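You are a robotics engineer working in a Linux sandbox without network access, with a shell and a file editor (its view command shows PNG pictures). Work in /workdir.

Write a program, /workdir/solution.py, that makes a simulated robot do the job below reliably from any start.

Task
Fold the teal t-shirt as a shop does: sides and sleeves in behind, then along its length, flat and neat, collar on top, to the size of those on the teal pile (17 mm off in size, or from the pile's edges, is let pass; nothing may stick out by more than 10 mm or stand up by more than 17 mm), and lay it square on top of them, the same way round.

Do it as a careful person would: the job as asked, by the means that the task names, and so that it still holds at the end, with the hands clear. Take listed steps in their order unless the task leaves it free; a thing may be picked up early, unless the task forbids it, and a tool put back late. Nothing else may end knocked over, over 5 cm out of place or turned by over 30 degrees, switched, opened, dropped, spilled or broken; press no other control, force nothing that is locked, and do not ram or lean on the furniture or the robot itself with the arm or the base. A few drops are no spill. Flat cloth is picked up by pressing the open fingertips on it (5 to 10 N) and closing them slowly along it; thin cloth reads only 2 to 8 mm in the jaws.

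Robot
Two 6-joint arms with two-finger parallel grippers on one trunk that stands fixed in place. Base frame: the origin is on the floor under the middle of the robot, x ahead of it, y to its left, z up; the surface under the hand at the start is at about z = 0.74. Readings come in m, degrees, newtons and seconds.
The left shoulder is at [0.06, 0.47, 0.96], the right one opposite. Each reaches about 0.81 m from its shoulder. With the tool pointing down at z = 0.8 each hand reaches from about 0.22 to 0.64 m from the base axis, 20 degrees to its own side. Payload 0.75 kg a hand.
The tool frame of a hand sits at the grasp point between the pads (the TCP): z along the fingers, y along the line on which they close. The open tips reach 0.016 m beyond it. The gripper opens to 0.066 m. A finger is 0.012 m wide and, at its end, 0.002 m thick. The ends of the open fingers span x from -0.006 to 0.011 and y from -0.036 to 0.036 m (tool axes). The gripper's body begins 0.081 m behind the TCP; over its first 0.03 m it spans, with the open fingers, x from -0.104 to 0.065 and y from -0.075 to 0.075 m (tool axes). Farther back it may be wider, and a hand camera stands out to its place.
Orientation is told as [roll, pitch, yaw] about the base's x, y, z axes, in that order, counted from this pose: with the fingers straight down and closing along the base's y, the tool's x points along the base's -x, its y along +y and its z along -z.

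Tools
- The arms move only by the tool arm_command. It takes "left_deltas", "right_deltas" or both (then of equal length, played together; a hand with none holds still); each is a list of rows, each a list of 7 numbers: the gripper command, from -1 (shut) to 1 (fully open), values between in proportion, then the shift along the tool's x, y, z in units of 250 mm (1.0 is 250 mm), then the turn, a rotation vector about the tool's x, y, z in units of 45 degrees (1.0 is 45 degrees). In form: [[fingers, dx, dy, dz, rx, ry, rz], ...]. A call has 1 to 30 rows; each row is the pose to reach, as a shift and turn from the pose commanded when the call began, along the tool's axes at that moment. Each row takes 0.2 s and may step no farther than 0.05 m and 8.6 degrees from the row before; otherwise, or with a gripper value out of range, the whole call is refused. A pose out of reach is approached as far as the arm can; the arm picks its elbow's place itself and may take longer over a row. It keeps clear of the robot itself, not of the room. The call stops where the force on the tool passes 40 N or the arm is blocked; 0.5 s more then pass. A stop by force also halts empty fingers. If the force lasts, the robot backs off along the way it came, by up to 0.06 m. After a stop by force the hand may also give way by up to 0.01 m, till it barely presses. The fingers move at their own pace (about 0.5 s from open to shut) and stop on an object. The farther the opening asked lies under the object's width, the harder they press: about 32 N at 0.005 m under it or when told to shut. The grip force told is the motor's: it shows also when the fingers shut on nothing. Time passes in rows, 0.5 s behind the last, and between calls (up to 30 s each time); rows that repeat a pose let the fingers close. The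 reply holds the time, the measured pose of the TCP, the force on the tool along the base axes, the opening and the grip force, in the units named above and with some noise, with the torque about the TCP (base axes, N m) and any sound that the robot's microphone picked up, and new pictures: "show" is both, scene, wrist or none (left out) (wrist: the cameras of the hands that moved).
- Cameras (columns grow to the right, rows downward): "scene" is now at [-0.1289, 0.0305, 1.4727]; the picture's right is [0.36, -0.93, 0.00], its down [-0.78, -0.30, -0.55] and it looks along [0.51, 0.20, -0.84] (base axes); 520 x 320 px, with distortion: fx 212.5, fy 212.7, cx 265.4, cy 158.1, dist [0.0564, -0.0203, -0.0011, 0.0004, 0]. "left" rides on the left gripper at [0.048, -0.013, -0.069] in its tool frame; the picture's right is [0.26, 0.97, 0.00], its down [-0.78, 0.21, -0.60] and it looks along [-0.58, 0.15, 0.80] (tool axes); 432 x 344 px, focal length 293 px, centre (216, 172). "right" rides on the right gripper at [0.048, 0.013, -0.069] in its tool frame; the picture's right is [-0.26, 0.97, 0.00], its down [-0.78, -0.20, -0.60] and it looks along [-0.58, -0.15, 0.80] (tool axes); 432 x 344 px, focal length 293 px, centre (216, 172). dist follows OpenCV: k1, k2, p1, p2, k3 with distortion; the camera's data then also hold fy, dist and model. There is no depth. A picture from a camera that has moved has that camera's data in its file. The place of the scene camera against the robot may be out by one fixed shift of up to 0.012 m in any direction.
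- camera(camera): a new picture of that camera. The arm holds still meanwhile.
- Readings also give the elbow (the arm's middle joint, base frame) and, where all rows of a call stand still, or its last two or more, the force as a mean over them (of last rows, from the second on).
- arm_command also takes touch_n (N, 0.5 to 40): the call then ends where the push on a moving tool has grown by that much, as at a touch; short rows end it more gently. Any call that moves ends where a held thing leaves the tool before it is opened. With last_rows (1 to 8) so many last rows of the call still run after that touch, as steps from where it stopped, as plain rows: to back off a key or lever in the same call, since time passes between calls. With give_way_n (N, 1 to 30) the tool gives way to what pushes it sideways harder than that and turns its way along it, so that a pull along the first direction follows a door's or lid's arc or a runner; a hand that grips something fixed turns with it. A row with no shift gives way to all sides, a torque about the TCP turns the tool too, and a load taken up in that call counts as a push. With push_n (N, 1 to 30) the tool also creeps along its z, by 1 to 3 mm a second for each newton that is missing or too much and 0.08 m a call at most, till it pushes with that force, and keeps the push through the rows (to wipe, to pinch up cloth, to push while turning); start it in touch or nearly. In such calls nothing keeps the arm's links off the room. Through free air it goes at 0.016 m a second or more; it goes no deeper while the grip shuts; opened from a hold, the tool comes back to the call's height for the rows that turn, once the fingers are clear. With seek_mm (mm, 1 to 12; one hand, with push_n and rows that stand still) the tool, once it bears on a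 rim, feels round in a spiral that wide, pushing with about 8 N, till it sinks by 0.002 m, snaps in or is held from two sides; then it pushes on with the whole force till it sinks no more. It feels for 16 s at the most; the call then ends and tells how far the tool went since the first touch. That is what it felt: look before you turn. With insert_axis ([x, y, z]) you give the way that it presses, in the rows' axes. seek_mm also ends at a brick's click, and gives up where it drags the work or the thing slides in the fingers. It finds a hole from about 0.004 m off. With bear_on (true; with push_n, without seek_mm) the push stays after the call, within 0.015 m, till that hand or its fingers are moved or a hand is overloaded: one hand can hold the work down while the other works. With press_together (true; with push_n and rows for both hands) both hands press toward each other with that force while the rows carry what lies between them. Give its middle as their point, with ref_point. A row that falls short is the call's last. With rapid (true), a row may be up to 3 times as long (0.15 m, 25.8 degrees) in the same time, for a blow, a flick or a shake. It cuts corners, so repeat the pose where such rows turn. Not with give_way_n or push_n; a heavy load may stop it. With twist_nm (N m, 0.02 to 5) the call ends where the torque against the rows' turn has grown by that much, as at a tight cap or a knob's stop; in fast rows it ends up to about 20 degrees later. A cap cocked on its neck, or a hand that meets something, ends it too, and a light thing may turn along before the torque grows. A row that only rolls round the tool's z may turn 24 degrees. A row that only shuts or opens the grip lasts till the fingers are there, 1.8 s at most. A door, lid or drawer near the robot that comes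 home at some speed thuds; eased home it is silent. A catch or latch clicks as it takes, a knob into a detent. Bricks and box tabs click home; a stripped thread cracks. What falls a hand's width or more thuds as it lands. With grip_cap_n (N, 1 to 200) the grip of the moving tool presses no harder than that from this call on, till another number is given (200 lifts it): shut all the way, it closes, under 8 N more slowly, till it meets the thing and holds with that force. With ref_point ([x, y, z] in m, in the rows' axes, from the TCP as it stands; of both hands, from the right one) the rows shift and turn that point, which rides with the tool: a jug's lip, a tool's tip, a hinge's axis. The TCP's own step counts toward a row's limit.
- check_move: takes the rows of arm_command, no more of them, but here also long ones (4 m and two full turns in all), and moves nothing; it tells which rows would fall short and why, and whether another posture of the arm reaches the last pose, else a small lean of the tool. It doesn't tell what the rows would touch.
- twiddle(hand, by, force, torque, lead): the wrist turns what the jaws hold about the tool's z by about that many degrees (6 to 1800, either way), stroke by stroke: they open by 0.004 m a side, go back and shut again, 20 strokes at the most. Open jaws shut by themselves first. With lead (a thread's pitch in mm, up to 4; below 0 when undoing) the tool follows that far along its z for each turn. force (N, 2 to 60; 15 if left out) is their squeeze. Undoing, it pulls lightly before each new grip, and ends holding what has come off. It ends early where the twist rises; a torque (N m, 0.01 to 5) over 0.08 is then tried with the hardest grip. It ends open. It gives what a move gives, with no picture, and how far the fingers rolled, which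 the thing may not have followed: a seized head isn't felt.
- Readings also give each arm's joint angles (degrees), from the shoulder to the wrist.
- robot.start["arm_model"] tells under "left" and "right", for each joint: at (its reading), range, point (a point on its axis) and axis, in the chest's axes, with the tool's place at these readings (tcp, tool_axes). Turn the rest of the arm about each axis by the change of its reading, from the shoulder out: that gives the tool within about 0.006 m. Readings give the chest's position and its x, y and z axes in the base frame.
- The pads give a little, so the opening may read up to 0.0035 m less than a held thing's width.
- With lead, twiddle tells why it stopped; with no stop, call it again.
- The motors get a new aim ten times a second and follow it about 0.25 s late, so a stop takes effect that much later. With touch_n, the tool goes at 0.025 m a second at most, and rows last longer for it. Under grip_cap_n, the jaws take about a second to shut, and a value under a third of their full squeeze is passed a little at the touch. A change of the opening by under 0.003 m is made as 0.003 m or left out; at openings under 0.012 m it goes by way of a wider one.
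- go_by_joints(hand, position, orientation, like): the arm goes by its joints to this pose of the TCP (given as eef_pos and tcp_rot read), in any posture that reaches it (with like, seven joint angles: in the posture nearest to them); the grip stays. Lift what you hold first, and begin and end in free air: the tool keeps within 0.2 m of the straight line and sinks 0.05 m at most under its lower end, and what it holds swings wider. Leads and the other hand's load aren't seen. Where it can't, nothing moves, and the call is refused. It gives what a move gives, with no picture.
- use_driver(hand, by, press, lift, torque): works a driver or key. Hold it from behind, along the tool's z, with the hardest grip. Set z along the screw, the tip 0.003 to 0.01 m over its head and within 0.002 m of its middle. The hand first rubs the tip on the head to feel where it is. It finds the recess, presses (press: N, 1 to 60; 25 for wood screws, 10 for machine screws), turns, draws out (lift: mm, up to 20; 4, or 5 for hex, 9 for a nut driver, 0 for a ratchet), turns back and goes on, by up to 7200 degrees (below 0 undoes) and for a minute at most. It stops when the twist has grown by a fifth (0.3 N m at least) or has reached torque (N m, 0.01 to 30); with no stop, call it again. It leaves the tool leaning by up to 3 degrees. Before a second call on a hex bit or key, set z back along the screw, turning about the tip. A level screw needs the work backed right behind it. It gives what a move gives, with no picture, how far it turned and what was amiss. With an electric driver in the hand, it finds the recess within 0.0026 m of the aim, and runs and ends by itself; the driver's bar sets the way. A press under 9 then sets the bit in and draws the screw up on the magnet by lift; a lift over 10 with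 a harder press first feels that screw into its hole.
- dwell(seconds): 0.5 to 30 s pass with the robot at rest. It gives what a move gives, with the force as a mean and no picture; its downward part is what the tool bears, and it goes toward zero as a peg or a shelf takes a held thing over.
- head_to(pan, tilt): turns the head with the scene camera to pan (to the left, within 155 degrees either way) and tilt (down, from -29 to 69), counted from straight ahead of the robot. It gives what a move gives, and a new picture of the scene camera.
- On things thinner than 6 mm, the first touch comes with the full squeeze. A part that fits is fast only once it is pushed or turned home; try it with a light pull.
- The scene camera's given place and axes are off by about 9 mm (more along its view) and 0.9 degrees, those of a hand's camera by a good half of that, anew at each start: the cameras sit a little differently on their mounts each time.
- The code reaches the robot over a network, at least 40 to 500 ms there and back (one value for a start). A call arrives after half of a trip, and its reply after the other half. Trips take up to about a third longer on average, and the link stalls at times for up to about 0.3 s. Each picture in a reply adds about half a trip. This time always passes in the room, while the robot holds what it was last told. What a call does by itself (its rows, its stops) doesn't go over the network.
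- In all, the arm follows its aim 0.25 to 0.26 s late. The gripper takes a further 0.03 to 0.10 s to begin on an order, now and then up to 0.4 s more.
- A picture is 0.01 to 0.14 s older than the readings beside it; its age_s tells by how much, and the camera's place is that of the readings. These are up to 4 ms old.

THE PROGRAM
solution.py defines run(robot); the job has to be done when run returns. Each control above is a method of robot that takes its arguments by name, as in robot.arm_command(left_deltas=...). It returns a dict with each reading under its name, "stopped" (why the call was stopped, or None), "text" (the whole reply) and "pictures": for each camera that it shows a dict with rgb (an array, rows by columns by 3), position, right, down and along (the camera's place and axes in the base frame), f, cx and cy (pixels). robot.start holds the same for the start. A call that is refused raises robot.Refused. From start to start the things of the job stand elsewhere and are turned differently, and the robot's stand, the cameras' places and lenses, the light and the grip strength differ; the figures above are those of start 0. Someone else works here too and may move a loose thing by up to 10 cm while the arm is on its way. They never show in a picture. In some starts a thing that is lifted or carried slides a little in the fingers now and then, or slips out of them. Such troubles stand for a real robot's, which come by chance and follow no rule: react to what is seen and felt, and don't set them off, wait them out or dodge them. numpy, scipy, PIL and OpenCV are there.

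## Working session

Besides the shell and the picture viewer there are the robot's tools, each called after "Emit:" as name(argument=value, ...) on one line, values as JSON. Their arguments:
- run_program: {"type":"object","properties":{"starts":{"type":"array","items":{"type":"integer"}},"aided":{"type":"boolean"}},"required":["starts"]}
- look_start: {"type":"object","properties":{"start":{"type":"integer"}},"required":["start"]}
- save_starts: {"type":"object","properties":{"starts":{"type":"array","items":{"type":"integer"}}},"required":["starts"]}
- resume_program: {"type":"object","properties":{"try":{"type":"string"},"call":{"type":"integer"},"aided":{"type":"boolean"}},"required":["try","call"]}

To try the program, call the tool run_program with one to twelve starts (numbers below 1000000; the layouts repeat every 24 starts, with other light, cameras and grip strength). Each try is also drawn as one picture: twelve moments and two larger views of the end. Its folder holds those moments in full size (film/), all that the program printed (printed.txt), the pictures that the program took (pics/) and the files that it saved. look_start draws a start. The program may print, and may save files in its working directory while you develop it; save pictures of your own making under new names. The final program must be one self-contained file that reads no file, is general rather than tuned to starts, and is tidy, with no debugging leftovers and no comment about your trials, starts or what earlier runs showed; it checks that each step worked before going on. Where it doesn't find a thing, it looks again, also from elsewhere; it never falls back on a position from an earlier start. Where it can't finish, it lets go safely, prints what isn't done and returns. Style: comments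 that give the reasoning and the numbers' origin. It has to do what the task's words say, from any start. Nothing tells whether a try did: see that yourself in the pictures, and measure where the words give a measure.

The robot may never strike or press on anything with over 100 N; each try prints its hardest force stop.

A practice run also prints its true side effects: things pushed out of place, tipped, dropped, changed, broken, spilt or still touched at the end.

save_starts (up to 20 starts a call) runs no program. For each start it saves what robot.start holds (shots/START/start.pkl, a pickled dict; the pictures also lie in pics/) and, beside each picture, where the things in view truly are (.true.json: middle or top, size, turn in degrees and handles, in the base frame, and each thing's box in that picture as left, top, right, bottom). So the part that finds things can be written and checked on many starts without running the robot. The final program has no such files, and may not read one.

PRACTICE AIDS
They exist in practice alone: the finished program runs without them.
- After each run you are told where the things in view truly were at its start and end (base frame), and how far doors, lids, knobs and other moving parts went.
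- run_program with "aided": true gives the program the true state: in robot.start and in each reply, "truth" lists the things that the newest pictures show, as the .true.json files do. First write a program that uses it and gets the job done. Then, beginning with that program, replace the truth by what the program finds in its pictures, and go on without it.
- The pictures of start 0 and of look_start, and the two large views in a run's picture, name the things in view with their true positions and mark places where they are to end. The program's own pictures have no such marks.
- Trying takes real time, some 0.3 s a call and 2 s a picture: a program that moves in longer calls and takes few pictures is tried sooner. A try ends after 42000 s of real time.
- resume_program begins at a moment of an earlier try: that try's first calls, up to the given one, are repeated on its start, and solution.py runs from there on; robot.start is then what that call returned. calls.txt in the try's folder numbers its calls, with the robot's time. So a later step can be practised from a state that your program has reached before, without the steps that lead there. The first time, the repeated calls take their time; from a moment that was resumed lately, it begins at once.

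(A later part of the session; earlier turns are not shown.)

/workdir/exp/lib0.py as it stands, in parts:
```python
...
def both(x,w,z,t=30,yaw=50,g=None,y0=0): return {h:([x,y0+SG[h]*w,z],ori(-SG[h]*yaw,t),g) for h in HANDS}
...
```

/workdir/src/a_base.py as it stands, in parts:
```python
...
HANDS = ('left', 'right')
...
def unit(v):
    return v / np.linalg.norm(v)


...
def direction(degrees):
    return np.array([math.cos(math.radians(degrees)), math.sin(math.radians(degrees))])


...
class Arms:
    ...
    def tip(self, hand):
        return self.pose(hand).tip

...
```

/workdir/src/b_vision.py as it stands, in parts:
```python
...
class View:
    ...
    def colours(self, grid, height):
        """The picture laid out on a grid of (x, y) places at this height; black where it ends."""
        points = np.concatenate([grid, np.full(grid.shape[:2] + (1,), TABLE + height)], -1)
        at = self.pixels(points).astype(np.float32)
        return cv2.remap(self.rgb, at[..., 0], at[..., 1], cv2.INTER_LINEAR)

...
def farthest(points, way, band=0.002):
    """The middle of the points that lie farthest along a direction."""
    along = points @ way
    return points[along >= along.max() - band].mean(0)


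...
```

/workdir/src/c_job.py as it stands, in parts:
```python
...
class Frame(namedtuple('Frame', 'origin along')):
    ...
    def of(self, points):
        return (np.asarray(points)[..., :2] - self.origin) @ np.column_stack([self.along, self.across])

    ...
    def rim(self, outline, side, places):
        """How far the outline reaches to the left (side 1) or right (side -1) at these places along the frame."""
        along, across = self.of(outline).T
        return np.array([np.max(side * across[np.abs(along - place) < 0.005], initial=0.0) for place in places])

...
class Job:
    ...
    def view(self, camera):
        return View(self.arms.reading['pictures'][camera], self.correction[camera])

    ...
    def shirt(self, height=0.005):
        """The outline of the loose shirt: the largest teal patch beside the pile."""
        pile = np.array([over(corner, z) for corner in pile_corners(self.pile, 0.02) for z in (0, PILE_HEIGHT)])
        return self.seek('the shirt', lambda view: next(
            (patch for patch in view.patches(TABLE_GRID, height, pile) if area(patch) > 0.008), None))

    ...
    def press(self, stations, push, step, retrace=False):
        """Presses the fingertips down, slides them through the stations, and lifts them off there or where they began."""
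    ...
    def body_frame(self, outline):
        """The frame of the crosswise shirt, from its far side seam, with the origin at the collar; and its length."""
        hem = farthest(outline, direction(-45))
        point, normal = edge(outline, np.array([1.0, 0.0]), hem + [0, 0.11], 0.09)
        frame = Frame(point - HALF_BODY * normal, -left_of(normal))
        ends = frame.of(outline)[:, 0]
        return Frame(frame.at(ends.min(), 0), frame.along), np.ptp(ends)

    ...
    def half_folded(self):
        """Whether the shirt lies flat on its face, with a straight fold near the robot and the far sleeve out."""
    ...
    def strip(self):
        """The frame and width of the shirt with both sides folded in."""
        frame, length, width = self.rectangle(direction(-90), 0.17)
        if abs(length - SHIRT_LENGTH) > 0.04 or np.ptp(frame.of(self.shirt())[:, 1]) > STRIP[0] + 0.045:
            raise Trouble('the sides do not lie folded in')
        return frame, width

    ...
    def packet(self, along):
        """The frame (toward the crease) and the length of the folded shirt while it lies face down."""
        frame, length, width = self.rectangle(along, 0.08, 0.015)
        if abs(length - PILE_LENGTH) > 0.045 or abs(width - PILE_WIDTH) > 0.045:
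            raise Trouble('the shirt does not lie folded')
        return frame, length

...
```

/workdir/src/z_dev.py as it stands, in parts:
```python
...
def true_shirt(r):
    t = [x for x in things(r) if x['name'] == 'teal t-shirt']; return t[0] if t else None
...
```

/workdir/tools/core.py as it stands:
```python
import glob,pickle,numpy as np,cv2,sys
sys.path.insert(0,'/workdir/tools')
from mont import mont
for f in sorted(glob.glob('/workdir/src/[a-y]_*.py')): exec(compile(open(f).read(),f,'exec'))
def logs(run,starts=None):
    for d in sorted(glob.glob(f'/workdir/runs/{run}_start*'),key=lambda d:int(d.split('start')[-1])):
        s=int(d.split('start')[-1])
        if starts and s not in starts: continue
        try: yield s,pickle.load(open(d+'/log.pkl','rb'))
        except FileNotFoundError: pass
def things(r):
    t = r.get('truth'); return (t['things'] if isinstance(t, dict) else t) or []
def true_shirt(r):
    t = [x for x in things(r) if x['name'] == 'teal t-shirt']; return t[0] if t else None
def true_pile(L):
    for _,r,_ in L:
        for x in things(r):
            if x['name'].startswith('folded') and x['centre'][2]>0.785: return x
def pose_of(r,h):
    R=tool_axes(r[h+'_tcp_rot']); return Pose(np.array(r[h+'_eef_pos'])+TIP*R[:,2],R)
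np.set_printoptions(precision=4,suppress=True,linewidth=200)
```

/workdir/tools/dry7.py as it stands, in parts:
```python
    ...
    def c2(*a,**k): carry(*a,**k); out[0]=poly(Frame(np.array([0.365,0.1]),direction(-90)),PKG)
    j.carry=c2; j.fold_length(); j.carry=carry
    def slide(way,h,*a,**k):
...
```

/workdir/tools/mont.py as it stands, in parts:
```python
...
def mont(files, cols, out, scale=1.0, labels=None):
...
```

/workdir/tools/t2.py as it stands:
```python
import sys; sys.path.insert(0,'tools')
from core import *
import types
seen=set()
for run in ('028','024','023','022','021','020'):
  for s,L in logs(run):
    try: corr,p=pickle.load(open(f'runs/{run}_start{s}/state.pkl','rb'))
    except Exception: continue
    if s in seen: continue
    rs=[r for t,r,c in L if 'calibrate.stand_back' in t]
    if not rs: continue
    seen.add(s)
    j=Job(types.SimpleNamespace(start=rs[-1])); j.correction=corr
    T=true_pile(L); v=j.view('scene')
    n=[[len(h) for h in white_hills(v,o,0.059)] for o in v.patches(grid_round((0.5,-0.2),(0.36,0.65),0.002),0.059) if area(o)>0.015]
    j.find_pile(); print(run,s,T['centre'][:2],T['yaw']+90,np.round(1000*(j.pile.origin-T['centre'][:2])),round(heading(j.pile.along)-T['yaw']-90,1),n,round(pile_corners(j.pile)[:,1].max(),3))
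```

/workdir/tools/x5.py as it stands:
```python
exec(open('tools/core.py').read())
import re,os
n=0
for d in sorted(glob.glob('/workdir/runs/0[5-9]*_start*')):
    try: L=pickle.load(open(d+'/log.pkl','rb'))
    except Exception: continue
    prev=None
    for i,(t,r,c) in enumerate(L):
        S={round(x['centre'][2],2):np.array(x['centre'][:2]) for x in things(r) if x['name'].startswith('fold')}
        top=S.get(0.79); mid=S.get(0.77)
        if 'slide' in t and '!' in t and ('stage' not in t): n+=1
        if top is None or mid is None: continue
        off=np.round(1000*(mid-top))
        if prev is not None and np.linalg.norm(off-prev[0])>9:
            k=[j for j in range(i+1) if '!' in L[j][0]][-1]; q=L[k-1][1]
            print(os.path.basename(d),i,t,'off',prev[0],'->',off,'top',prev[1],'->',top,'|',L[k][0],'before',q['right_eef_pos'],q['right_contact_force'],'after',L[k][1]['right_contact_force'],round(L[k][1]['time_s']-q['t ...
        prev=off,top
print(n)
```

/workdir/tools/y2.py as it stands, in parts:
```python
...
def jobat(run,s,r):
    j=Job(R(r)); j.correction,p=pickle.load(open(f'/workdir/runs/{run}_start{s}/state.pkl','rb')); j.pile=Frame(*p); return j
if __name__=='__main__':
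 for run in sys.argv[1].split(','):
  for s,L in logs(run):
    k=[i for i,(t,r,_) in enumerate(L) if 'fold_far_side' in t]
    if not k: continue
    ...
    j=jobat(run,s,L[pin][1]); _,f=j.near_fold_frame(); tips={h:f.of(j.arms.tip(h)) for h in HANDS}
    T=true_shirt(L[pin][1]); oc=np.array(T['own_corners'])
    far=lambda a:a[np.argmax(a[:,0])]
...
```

View /tmp/a.png

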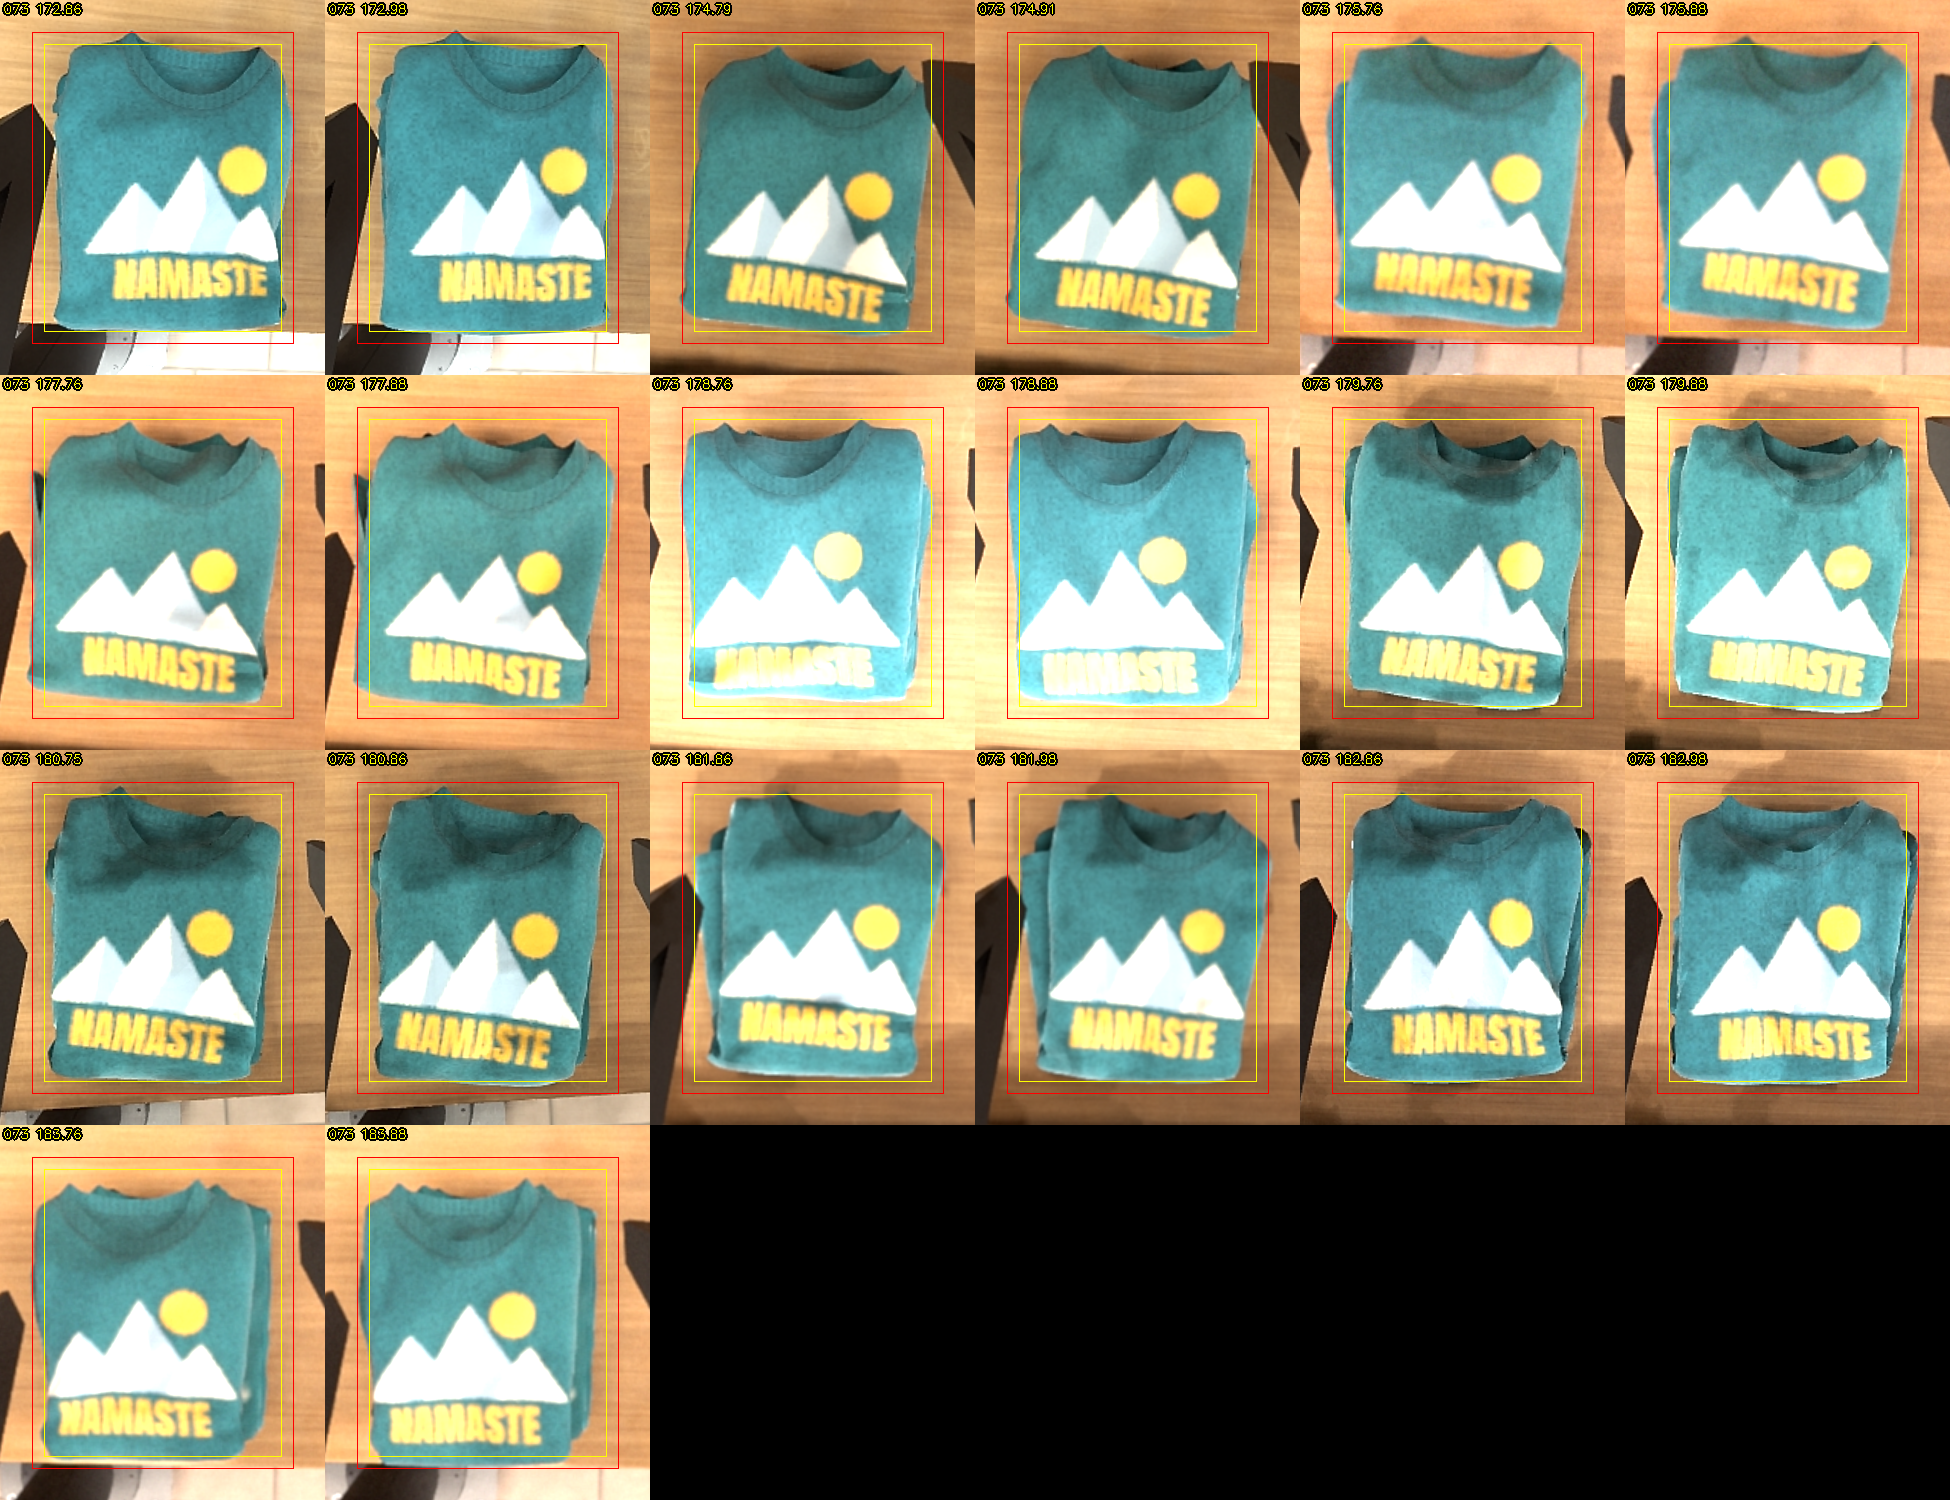

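```bash
cd /workdir; cat > tools/y3.py <<'EOF'
exec(open('tools/y2.py').read().split("if __name__")[0])
import re
mm=lambda v:np.round(1000*np.asarray(v)).astype(int)
ims=[];labs=[]
for run in sys.argv[1].split(','):
  for s,L in logs(run):
    txt=open(f'/workdir/runs/{run}_start{s}/log.txt').read()
    def cu(tag):
        m=re.findall(r'\] [\w.]*'+tag+r'\.pinch both[^\n]*\n(?:    [^\n]*\n)*  > corner_close_up left \[(.*?)\] -> \[(.*?)\]\n  > corner_close_up right \[(.*?)\] -> \[(.*?)\]',txt)
        if not m: return None
        P=lambda t:np.array([float(x) for x in t.replace(',',' ').split()])
        return np.array([P(x) for x in m[0]]),np.array([P(x) for x in m[-1]])
    a,b=cu('fold_far_side'),cu('fold_length')
    k=[i for i,(t,r,_) in enumerate(L) if 'fold_length' in t]
    if b is None or not k: continue
    pin=[i for i in k if 'pinch!' in L[i][0]][-1]; car=[i for i in k if 'carry' in L[i][0]]; end=k[-1]
    tips=np.array([pose_of(L[pin][1],h).tip[:2] for h in HANDS]); tipe=np.array([pose_of(L[car[-1]][1],h).tip[:2] for h in HANDS])
    d=(b[0][1]-b[0][0]+b[0][3]-b[0][2])[0]/2; e=(tips.mean(0)-(b[1][1]+b[1][3])/2)[0]
    T0=true_shirt(L[k[0]-1][1]) or true_shirt(L[k[0]][1]); T1=true_shirt(L[end][1])
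    j0=jobat(run,s,L[k[0]-1][1]); f0,w=j0.strip(); j1=jobat(run,s,L[end][1]); f1=j1.packet(direction(-90))[0]
    oc0,oc1=np.array(T0['own_corners']),np.array(T1['own_corners'])
    q0=f0.of(np.array([oc0[:2].mean(0),T0['neck']]))[:,1]; q1=f1.of(np.array([oc1[:2].mean(0),T1['neck']]))[:,1]
    hc=f0.of((b[0][0]+b[0][2])/2)[1]
    print(run,s,'farpinch dx',mm([(a[0][1]-a[0][0])[0],(a[0][3]-a[0][2])[0]]),'W',mm(w),'| hem dx',mm([(b[0][1]-b[0][0])[0],(b[0][3]-b[0][2])[0]]),'d',mm(d),'e',mm(e),'| hem centre before',mm(hc),'shift',mm((q1[0]-q1[1])-(q0[0]-q0[1])),'=> off',mm(hc+(q1[0]-q1[1])-(q0[0]-q0[1])),'pred',mm(-d-e), 'true-hand',mm(oc0[:2].mean(0)[0]-tips.mean(0)[0]),mm(oc1[:2].mean(0)[0]-tipe.mean(0)[0]))
EOF
python3 tools/y3.py 073,070,069
```

```text
073 172 farpinch dx [-5 -8] W 171 | hem dx [-3 -9] d -6 e 0 | hem centre before -2 shift -14 => off -15 pred 6 true-hand 2 -37
073 174 farpinch dx [-3  1] W 170 | hem dx [-2  2] d 0 e 3 | hem centre before 3 shift -6 => off -3 pred -3 true-hand -19 -20
073 175 farpinch dx [-3 -3] W 174 | hem dx [-12  -4] d -8 e 0 | hem centre before 1 shift 0 => off 1 pred 7 true-hand -4 -13
073 176 farpinch dx [-10   0] W 173 | hem dx [-10   4] d -3 e 1 | hem centre before 0 shift 7 => off 7 pred 2 true-hand -2 11
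073 177 farpinch dx [0 3] W 171 | hem dx [-13   2] d -6 e 0 | hem centre before -2 shift 1 => off -1 pred 6 true-hand -2 -11
073 178 farpinch dx [-3  5] W 168 | hem dx [-4  2] d -1 e 1 | hem centre before 3 shift 6 => off 9 pred 0 true-hand -11 -3
073 179 farpinch dx [0 1] W 166 | hem dx [-6 -1] d -3 e -1 | hem centre before 1 shift 15 => off 16 pred 4 true-hand -2 9
073 180 farpinch dx [4 9] W 156 | hem dx [4 7] d 6 e 2 | hem centre before 7 shift -4 => off 4 pred -8 true-hand -12 4
073 181 farpinch dx [ 4 -3] W 164 | hem dx [-1 -2] d -2 e 0 | hem centre before 0 shift 6 => off 6 pred 1 true-hand 3 6
073 182 farpinch dx [-7  0] W 173 | hem dx [ 0 -2] d -1 e 13 | hem centre before -4 shift -11 => off -15 pred -12 true-hand -12 -21
073 183 farpinch dx [12  6] W 154 | hem dx [4 8] d 6 e 1 | hem centre before 6 shift -9 => off -2 pred -7 true-hand -20 -13
069 156 farpinch dx [12  8] W 150 | hem dx [-2  7] d 3 e 2 | hem centre before -1 shift 7 => off 6 pred -5 true-hand -6 0
069 157 farpinch dx [5 0] W 152 | hem dx [-10  -7] d -8 e -2 | hem centre before 0 shift 15 => off 15 pred 11 true-hand 14 12
069 158 farpinch dx [-5 -8] W 164 | hem dx [-2 -3] d -3 e 9 | hem centre before 7 shift 0 => off 7 pred -7 true-hand -26 -19
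069 159 farpinch dx [11  7] W 150 | hem dx [3 7] d 5 e 1 | hem centre before 2 shift -15 => off -13 pred -6 true-hand -3 -2
069 160 farpinch dx [ 0 -3] W 160 | hem dx [0 1] d 0 e 2 | hem centre before -4 shift 3 => off -1 pred -2 true-hand 1 1
069 162 farpinch dx [-2  0] W 160 | hem dx [-9 -2] d -5 e -1 | hem centre before -14 shift 12 => off -2 pred 6 true-hand 27 20
069 163 farpinch dx [ 9 -3] W 151 | hem dx [-3 -3] d -3 e 0 | hem centre before 4 shift 0 => off 4 pred 3 true-hand 3 7
069 168 farpinch dx [5 4] W 151 | hem dx [-12  -5] d -9 e 3 | hem centre before 5 shift -19 => off -14 pred 6 true-hand 12 12
069 170 farpinch dx [8 6] W 149 | hem dx [6 2] d 4 e 4 | hem centre before 6 shift -21 => off -15 pred -9 true-hand -35 -31
069 171 farpinch dx [5 4] W 155 | hem dx [ 2 -1] d 1 e 1 | hem centre before 2 shift 20 => off 22 pred -1 true-hand -11 11
```

View /tmp/u4.png

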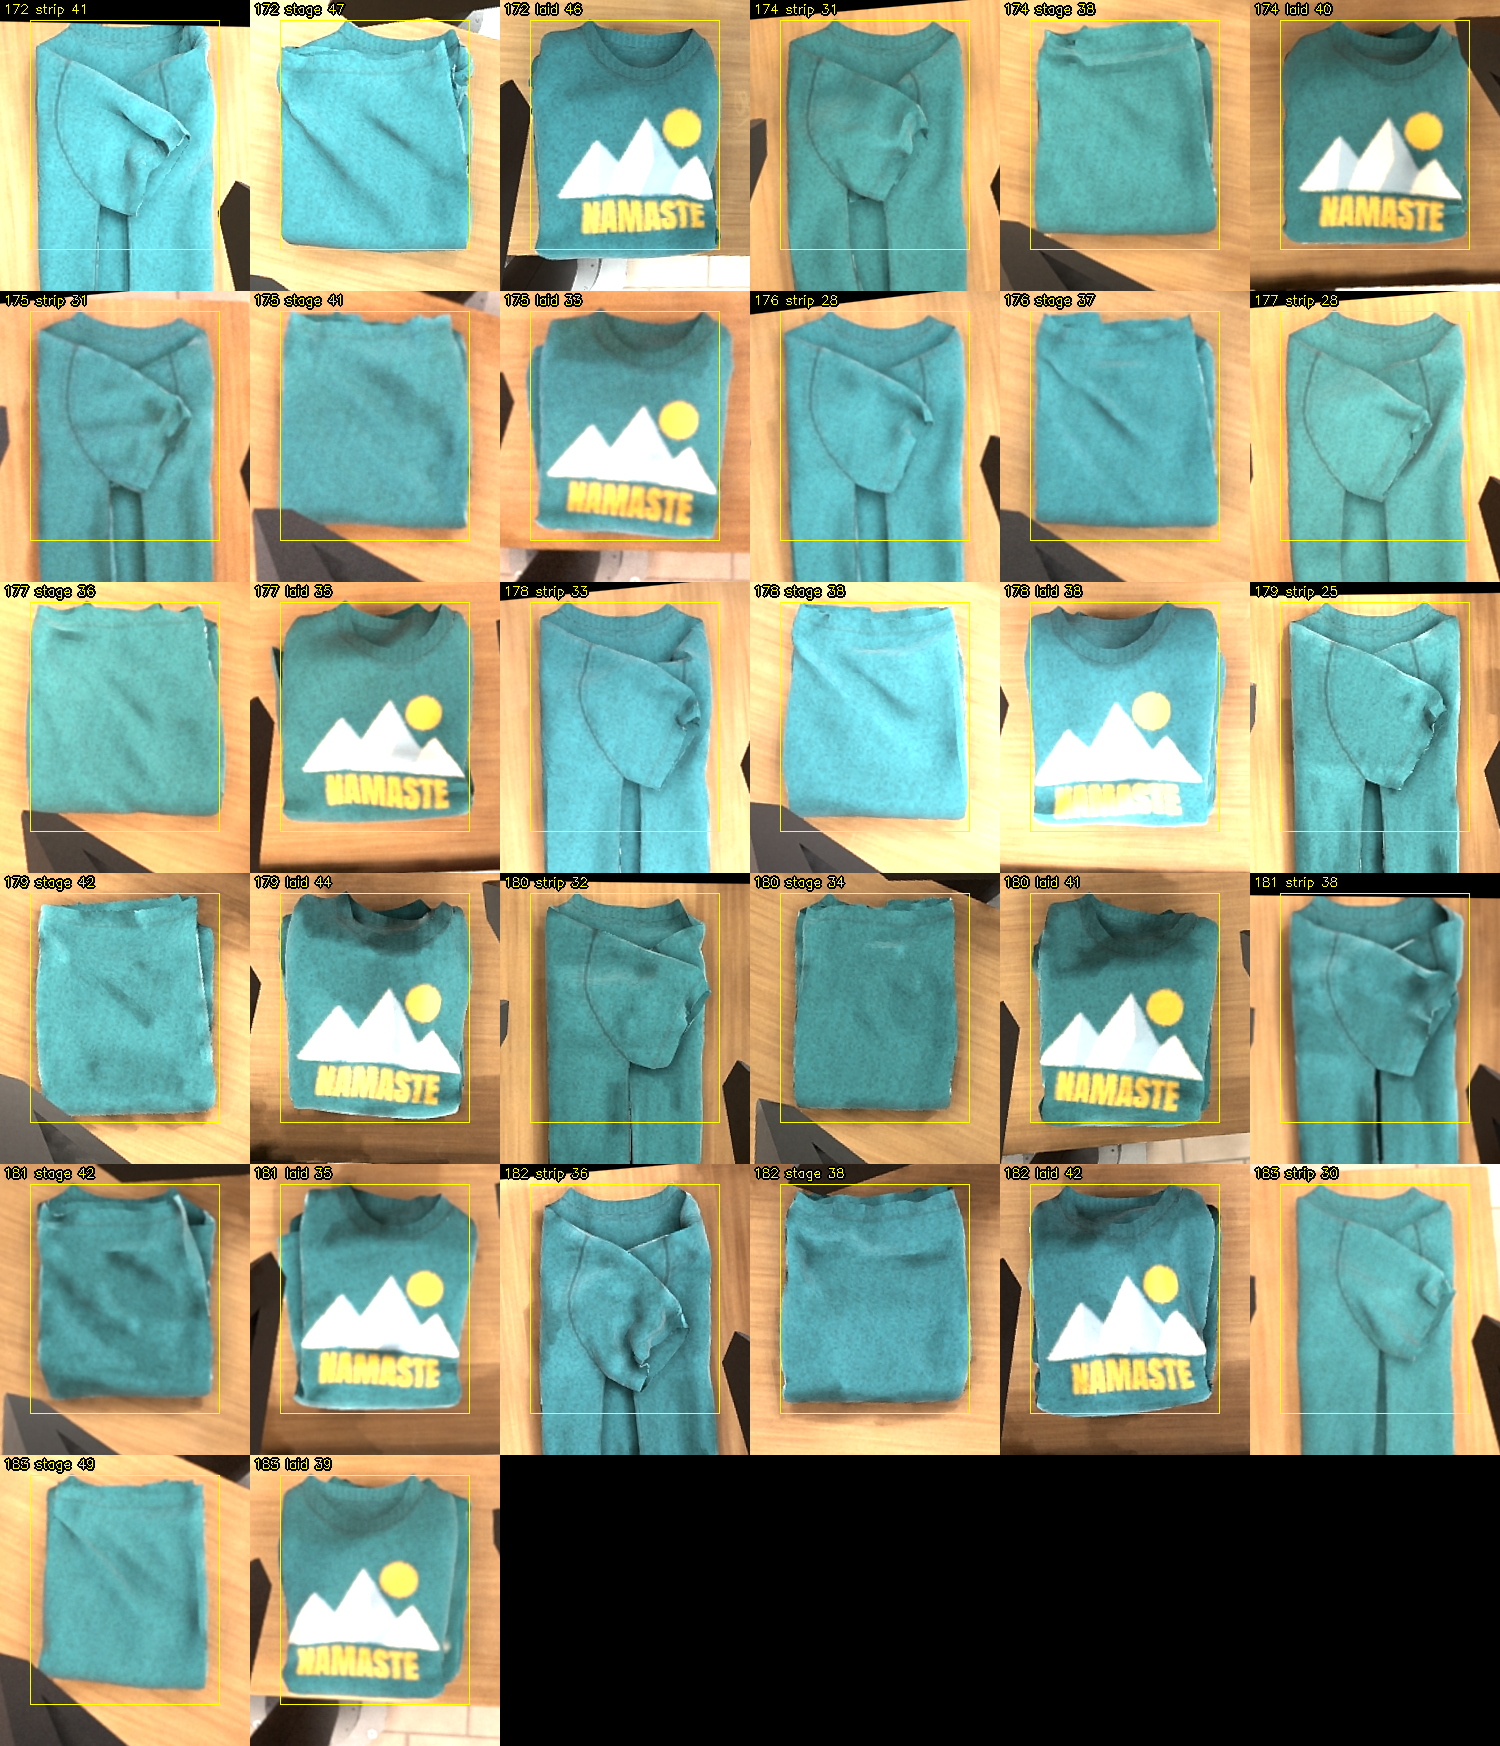

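```bash
cd /workdir; python3 tools/x5.py | cut -c1-330; cat exp/t1.py exp/t2.py; cat exp/s1.py
```

```text
064_start134 78 job.fetch_pile.slide.press! both off [-2. -5.] -> [  1. -15.] top [ 0.373 -0.196] -> [ 0.382 -0.196] | job.fetch_pile.slide.press! both before [0.3393, -0.2432, 0.8363] [0.3, -1.0, 0.1] after [-4.7, 0.6, 6.4] 3.7
064_start136 60 job.fetch_pile.slide.press! both off [-3. -4.] -> [  3. -12.] top [ 0.375 -0.198] -> [ 0.382 -0.188] | job.fetch_pile.slide.press! both before [0.3384, -0.2444, 0.8348] [0.4, -0.4, 0.9] after [-3.4, 1.0, 5.6] 3.9
064_start136 99 job.return_pile.shove right off [  0. -11.] -> [-4. -2.] top [ 0.482 -0.512] -> [ 0.461 -0.548] | job.attempt.turn_onto_pile.pinch! both before [0.4455, -0.02, 0.7654] [-1.4, -0.7, 1.1] after [-2.2, -3.1, 7.6] 3.8
065_start146 60 job.fetch_pile.slide.press! both off [-3. -3.] -> [ 6. -4.] top [ 0.373 -0.191] -> [ 0.381 -0.183] | job.fetch_pile.slide.press! both before [0.3364, -0.2379, 0.8356] [0.8, -0.3, 0.9] after [-4.6, 2.8, 6.2] 3.8
069_start156 57 job.fetch_pile.slide.press! right off [  2. -14.] -> [ 22. -52.] top [ 0.481 -0.469] -> [ 0.377 -0.196] | job.fetch_pile.slide.press! right before [0.4835, -0.4652, 0.8288] [0.6, -0.8, 0.1] after [-1.2, -5.9, 9.5] 5.7
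069_start156 101 job.return_pile.press! right off [ 17. -53.] -> [19. -6.] top [ 0.387 -0.187] -> [ 0.422 -0.322] | job.return_pile.press! right before [0.3483, -0.0425, 0.7776] [1.0, -0.2, 0.0] after [1.6, 2.1, -0.9] 5.7
069_start156 106 job.return_pile.press.stand_back right off [19. -7.] -> [ 6. -8.] top [ 0.422 -0.322] -> [ 0.439 -0.32 ] | job.return_pile.press! right before [0.2527, -0.3198, 0.7873] [0.3, 0.6, -0.1] after [-0.5, 0.4, -0.1] 1.7
069_start156 111 job.return_pile.press! right off [ 3. -8.] -> [ -4. -16.] top [ 0.46  -0.322] -> [ 0.465 -0.459] | job.return_pile.press! right before [0.4411, -0.1871, 0.7678] [-0.1, 0.5, -0.2] after [1.8, 1.9, 0.4] 6.0
069_start158 119 job.return_pile.press! right off [ 7. -3.] -> [  2. -15.] top [ 0.389 -0.247] -> [ 0.404 -0.383] | job.return_pile.press! right before [0.3751, -0.1033, 0.7857] [1.1, 0.2, 0.8] after [2.1, 2.3, -0.1] 5.8
069_start159 108 job.return_pile.press! right off [ 7. -1.] -> [  4. -12.] top [ 0.406 -0.323] -> [ 0.425 -0.515] | job.return_pile.press! right before [0.375, -0.1827, 0.7784] [0.3, 0.6, 1.2] after [1.1, 1.7, -0.7] 6.7
069_start162 109 job.return_pile.press! right off [ 7. -1.] -> [  4. -10.] top [ 0.394 -0.506] -> [ 0.402 -0.583] | job.return_pile.press! right before [0.3798, -0.3667, 0.7783] [0.1, -0.3, 0.5] after [-0.7, 0.4, 2.0] 4.6
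072_start159 19 job.slide.press! right off [ 1. -6.] -> [-45.  64.] top [ 0.393 -0.274] -> [ 0.59  -0.591] | job.slide.press! right before [0.3772, -0.2631, 0.8188] [1.1, 0.2, 0.6] after [-5.5, 7.5, 15.5] 5.8
072_start159 25 job.slide.press! right off [-35.  73.] -> [-47.  61.] top [ 0.398 -0.274] -> [ 0.58  -0.605] | job.slide.press! right before [0.3927, -0.2629, 0.8303] [-0.4, 0.1, 0.6] after [-5.0, 3.6, 7.1] 5.7
072_start159 31 job.slide.press! right off [-38.  70.] -> [-46.  62.] top [ 0.394 -0.276] -> [ 0.6  -0.58] | job.slide.press! right before [0.3676, -0.2609, 0.8164] [0.2, -0.9, 4.7] after [-5.1, 9.1, 20.1] 5.9
073_start178 98 return_pile.press! right off [ 7. -4.] -> [  1. -12.] top [ 0.401 -0.329] -> [ 0.399 -0.416] | return_pile.press! right before [0.4057, -0.1764, 0.7804] [0.8, 0.6, 0.4] after [-0.8, 4.7, 4.7] 5.3
073_start179 92 return_pile.press! right off [ 7. -2.] -> [ 0. -8.] top [ 0.375 -0.199] -> [ 0.364 -0.264] | return_pile.press! right before [0.4213, -0.0563, 0.7672] [-2.4, -3.7, 0.4] after [3.2, 5.3, 2.2] 4.9
073_start182 107 return_pile.press! right off [ 7. -5.] -> [  2. -15.] top [ 0.396 -0.416] -> [ 0.391 -0.531] | return_pile.press! right before [0.4125, -0.2735, 0.7785] [0.3, 0.4, 0.7] after [1.5, 1.3, -0.2] 5.2
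073_start182 110 return_pile.press! right off [  2. -14.] -> [-3. -4.] top [ 0.391 -0.532] -> [ 0.432 -0.432] | return_pile.press! right before [0.3278, -0.6709, 0.7797] [0.8, -0.3, 0.8] after [-0.6, -3.5, 3.0] 5.1
077_start176 22 job.drag.slide.press! right off [ 7. -7.] -> [-1. 14.] top [ 0.413 -0.45 ] -> [ 0.428 -0.5  ] | job.drag.slide.press! right before [0.4021, -0.432, 0.8309] [0.4, 0.3, 0.1] after [-2.9, 2.6, 7.3] 3.6
210
def hanging(x, height, lean=0, hem_ahead=0.0, hem_lower=0.083, twist=0, span=0.285):
    half = math.sqrt(span ** 2 - hem_lower ** 2) / 2
    return {'left': reaching('left', over((x, 0.01 + half), height), pitched(twist - 75), lean),
            'right': reaching('right', over((x + hem_ahead, 0.01 - half), height - hem_lower), pitched(-60), lean)}
def job(robot):
    j,s,t=resumed(robot,'073'); v=variant('t1_%d'%s); say('variant',v)
    def rep(tag):
        T=true_shirt(j.arms.reading); say('NECK',tag,np.round(1000*(np.array(T['neck'])-j.arms.tip('left'))).astype(int),np.round(1000*(np.array(T['own_corners'][3])-j.arms.tip('left'))).astype(int),j.arms.reading['left_joint angles'][6])
    def go(tag,*st,**k): j.carry(*st,st[-1],show='scene',**k); rep(tag)
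    rep('start')
    if v==0:
        go('tw80',hanging(0.5,0.52,45,twist=80))
        go('tw140',hanging(0.5,0.52,45,twist=140))
        go('tw0',hanging(0.5,0.52,45))
        go('hemup',hanging(0.5,0.47,45,hem_lower=-0.05,span=0.31))
        go('hemup tw80',hanging(0.5,0.47,45,hem_lower=-0.05,span=0.31,twist=80))
        go('back tw80',hanging(0.5,0.52,45,twist=80))
        go('tw0',hanging(0.5,0.52,45))
    if v==1:
        go('tw80',hanging(0.5,0.52,45,twist=80))
        go('far',hanging(0.69, 0.51, 60,twist=80), hanging(0.69, 0.47, 60,twist=80), step=0.04)
        go('drawn',hanging(0.48, 0.33, 25, 0.015, 0.08, span=0.305,twist=80), hanging(0.25, 0.19, 0, 0.025, 0.072, span=0.32,twist=30), step=0.04)
        j.fold_near_side(); j.smooth(); j.half_folded()
def hanging(x, height, lean=0, hem_ahead=0.0, hem_lower=0.083, twist=0, span=0.285,y=0.01):
    half = math.sqrt(span ** 2 - hem_lower ** 2) / 2
    return {'left': reaching('left', over((x, y + half), height), pitched(twist - 75), lean),
            'right': reaching('right', over((x + hem_ahead, y - half), height - hem_lower), pitched(-60), lean)}
def job(robot):
    j,s,t=resumed(robot,'073'); v=variant('t2_%d'%s); say('variant',v)
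    def rep(tag):
        T=true_shirt(j.arms.reading); d=lambda p,h:np.round(1000*(np.array(p)-j.arms.tip(h))).astype(int)
        say('NECK',tag,d(T['neck'],'left'),'cuff',d(T['own_corners'][3],'left'),'hem',d(T['own_corners'][0],'right'))
    def go(tag,*st,**k): j.carry(*st,st[-1],show='scene',**k); rep(tag)
    rep('start')
    if v==0:
        for span in (0.285,0.32):
          for hl in (0.06,0.04,0.02,0.0,-0.03,0.0,0.02,0.04,0.06,0.083):
            go(f'{span} {hl}',hanging(0.5,0.5,45,hem_lower=hl,span=span))
P=dict(span=0.285,span2=0.305,pull=0.025,nfold=0.08,nhem=0.088,fold=0.0725,hemfold=0.074,fsweep=0.03,bite=0.010,lat=0.014,lpitch=26,back=0.195,short=0.038,sweep=0.03,hemroll=7,end=0.013,out=0.225,lean=15,shoveh=0.011)
Q=dict(along=0.038,clear=0.006,opening=0.05,stack=0.012,cap=30,mid=60,lean=35,push=7,lead=1.0,part=0.004,slant=25)
def own(j,tag,z0=0.74):
    T=true_shirt(j.arms.reading); c=np.array(T['corners'])[:,:2]; n=np.array(T['neck'][:2]); far=c[np.argsort(-np.linalg.norm(c-n,axis=1))[:2]]
    f=Frame(n,unit(far.mean(0)-n))
    say('OWN',tag,*[f"{nm} {np.round(1000*np.r_[f.of(p),p[2]-z0]).astype(int)}" for nm,p in zip(('fhem','nhem','ncuff','fcuff'),T['own_corners'])],'neck',T['neck'],'top',round(1000*(T['top_z']-z0)),np.round(1000*f.of(c)).astype(int).tolist())
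def flip(self,goal,base=0.0):
    arms=self.arms
    shirt,length,width=self.packet(STAGE.along)
    def holding(frame,along,half,height,lean,turn=0,gap=None):
        left=1-turn/90; yaw=heading(frame.along)
        return {h:reaching(h,over(frame.at(along,half*SIDE[h]),height),leaned(pitched(yaw-(90+left*(90-Q['slant']))*SIDE[h]),direction(yaw+(90+left*Q['slant'])*SIDE[h]),lean),gap=gap) for h in HANDS}
    end=shirt.moved(-length/2)
    arms.move(holding(end,0.05,0.16,0.22,25,90),holding(end,0.05,0.1,0.14,25),holding(end,0.05,0.08,0.085,20),show='wrist')
    rim={}; tips={}
    for h in HANDS:
        pts=end.of(np.concatenate(self.view(h).patches(grid_round(end.at(0.04,0.07*SIDE[h]),0.07,0.001),0.008)))
        tips[h]=pts[:,0].min()
        rim[h]=(SIDE[h]*pts[np.abs(pts[:,0]-tips[h]-Q['along'])<0.012,1]).max()
    say('RIM',rim,tips)
    off={h:np.zeros(3) for h in HANDS}
    def roll(gap): return min(math.asin(min(1,Q['stack']/max(gap,1e-3))),math.radians(Q['cap']))
    reach=Q['opening']*math.cos(roll(Q['opening']))/2
    def pose(gap,height,wiggle=0):
        inward=Q['lead']*(reach-max(gap,0.007)*math.cos(roll(gap))/2)
        c,s_=direction(Q['slant']); deep=reach+inward-Q['clear']-0.002
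        st={h:holding(end,tips[h]+Q['along']+wiggle+deep*s_,rim[h]-deep*c,height+max(gap,0.007)*math.sin(roll(gap))/2,math.degrees(roll(gap)),0,gap)[h] for h in HANDS}
        return {h:p._replace(tip=p.tip+off[h]) for h,p in st.items()}
    for z in (0.028,0.009):
        off={h:-0.9*(arms.tip(h)-arms.aim[h].tip) for h in HANDS}
        arms.move(pose(Q['opening'],z),show='wrist' if z<0.02 else 'none')
    arms.move(*[pose(Q['opening'],0.009)]*5,*[pose(Q['opening']*s,0.009,0.0006*(i%2==0)) for i,s in enumerate((0.8,0.62,0.46,0.3,0.15,0,0,0))],push_n=Q['push'],show='both')
    held=[end.of(arms.tip(h)) for h in HANDS]; along=np.mean([t[0] for t in held]); half=abs(held[0][1]-held[-1][1])/2+Q['part']
    say('HELD',held)
    self.way=[]
    self.carry(holding(end,along,half,0.06,32,28),show='both'); own(self,'lifted')
    self.carry(holding(end,along+0.04,half,0.15,50,68),holding(end,along+0.06,half,0.22,Q['mid'],90),step=0.04,show='both'); own(self,'hang')
    def at(a,height,lean,turn): return holding(goal,a,half,base+height,lean,turn)
    self.carry(at(-0.13,0.22,Q['mid'],90),at(-0.13,0.16,Q['mid'],95),at(-0.07,0.125,55,120),at(0.01,0.07,45,150),step=0.04,show='both')
    self.carry(self.against_trail(at(0.06,0.022,Q['lean'],178)),step=0.025,show='both'); own(self,'down')
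    held=dict(arms.aim)
    self.stand_back(*({h:reaching(h,held[h].tip+np.append(goal.across*SIDE[h]*out,rise),held[h].axes,gap=gap) for h in HANDS}
        for out,rise,gap in ((0,0.001,0.016),(0.02,0.002,0.028),(0.045,0.004,None),(0.06,0.07,None),(0.08,0.14,None))))
    own(self,'laid',0.74+base)
def job(robot):
    global STAGE
    STAGE=Frame(np.array([0.47,0.04]),direction(0))
    j,s,t=resumed(robot,'066'); say('variant',s,P,Q)
    j.stand_back(); own(j,'stage')
    goal=Frame(np.array([0.4,0.0]),direction(0))
    flip(j,goal); j.look_down(goal,0.02)
```

```bash
cd /workdir; cat > tools/y4.py <<'EOF'
exec(open('tools/y2.py').read().split("if __name__")[0])
mm=lambda v:np.round(1000*np.asarray(v)).astype(int)
ims=[];labs=[]
for run in sys.argv[1].split(','):
  for s,L in logs(run):
    for i,(t,r,_) in enumerate(L):
        if 'smooth.press.stand_back' in t and 'scene' in (r.get('pictures') or {}):
            j=jobat(run,s,r)
            try: o=j.shirt(); f,l=j.body_frame(o)
            except Trouble as e: print(run,s,i,e); continue
            cuff=f.of(farthest(o,unit(f.across-0.35*f.along)))
            pl=np.array([0.01,0.02,0.03,0.04,0.05,0.06,0.1,0.2,0.3,0.4])
            print(run,s,i,j.half_folded(),'len',mm(l),'cuff',mm(cuff),'near',mm(f.rim(o,-1,pl)),'far',mm(f.rim(o,1,pl[:6])),'tipacross',mm(f.of(farthest(o,-f.along))[1]))
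            u,v=np.meshgrid(np.arange(0.28,-0.14,-0.0015),np.arange(-0.03,0.47,0.0015),indexing='ij'); G=f.origin+v[...,None]*f.along+u[...,None]*f.across
            ims.append(np.ascontiguousarray(np.clip(j.view('scene').colours(G,0.005)*1.3,0,255).astype(np.uint8)[...,::-1])); labs.append(f'{run} {s} {i}')
mont(ims,5,'/tmp/a.png',1.0,labs)
EOF
python3 tools/y4.py 073,078,079,080,081,082,083
```

```text
073 172 40 True len 446 cuff [114 239] near [55 59 61 64 64 67 69 71 72 74] far [ 68  91 111 134 158 177] tipacross 43
073 173 30 False len 409 cuff [ 76 249] near [22 32 41 45 54 58 64 54 39 26] far [137 170 190 213 229 240] tipacross 91
073 173 44 False len 421 cuff [ 63 190] near [ 0  0 54 74 80 82 85 86 84 78] far [ 89 118 140 176 186 191] tipacross 54
073 173 63 False len 431 cuff [134 213] near [63 65 64 64 66 66 60 66 73 71] far [ 67  83 100 116 130 142] tipacross 34
073 173 82 False len 419 cuff [133 250] near [25 28 29 27 26 27 27 25 21 17] far [ 77 132 170 179 189 200] tipacross 32
073 173 96 False len 412 cuff [155 218] near [46 54 59 59 55 46 32 34 30 33] far [54 64 69 77 81 94] tipacross 9
073 174 30 True len 443 cuff [108 248] near [56 61 63 64 63 64 67 69 76 79] far [ 95 118 135 156 176 197] tipacross 56
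073 175 30 True len 446 cuff [114 246] near [68 74 77 79 79 80 77 78 80 85] far [ 82 108 133 151 173 192] tipacross 51
073 176 30 True len 449 cuff [111 251] near [56 68 73 76 76 77 78 66 69 72] far [ 85 104 131 153 172 194] tipacross 54
073 177 30 True len 441 cuff [107 251] near [54 58 59 59 60 61 61 57 63 66] far [ 91 114 137 161 178 198] tipacross 56
073 178 30 True len 445 cuff [115 250] near [60 73 77 78 81 81 83 74 76 73] far [ 84 101 117 140 162 185] tipacross 64
073 179 30 True len 443 cuff [111 255] near [58 66 71 71 74 74 74 69 72 73] far [ 88 116 131 155 176 196] tipacross 32
073 180 30 True len 432 cuff [109 253] near [45 64 66 68 67 65 69 73 76 76] far [ 83 104 128 150 167 185] tipacross 53
073 181 40 True len 444 cuff [116 249] near [57 67 71 74 76 76 81 78 80 80] far [ 85 109 127 147 166 188] tipacross 55
073 182 30 True len 452 cuff [114 243] near [54 62 67 69 72 75 78 66 72 71] far [ 80 108 125 145 170 188] tipacross 55
073 183 30 True len 435 cuff [107 240] near [55 72 76 76 77 79 78 73 74 71] far [ 81 102 128 152 167 187] tipacross 56
079 173 8 False len 413 cuff [ 87 245] near [ 0  0  0  0 27 36 52 63 68 66] far [135 160 183 198 216 229] tipacross 95
081 173 8 True len 432 cuff [122 240] near [ 0  0  0 16 22 35 58 66 70 73] far [108 124 139 155 170 183] tipacross 69
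082 173 8 True len 440 cuff [136 239] near [53 55 58 59 61 64 67 64 70 73] far [ 82  99 118 132 149 164] tipacross 16
083 173 8 True len 443 cuff [125 246] near [48 51 54 56 57 62 69 66 69 73] far [ 82 108 127 146 171 187] tipacross 52
```

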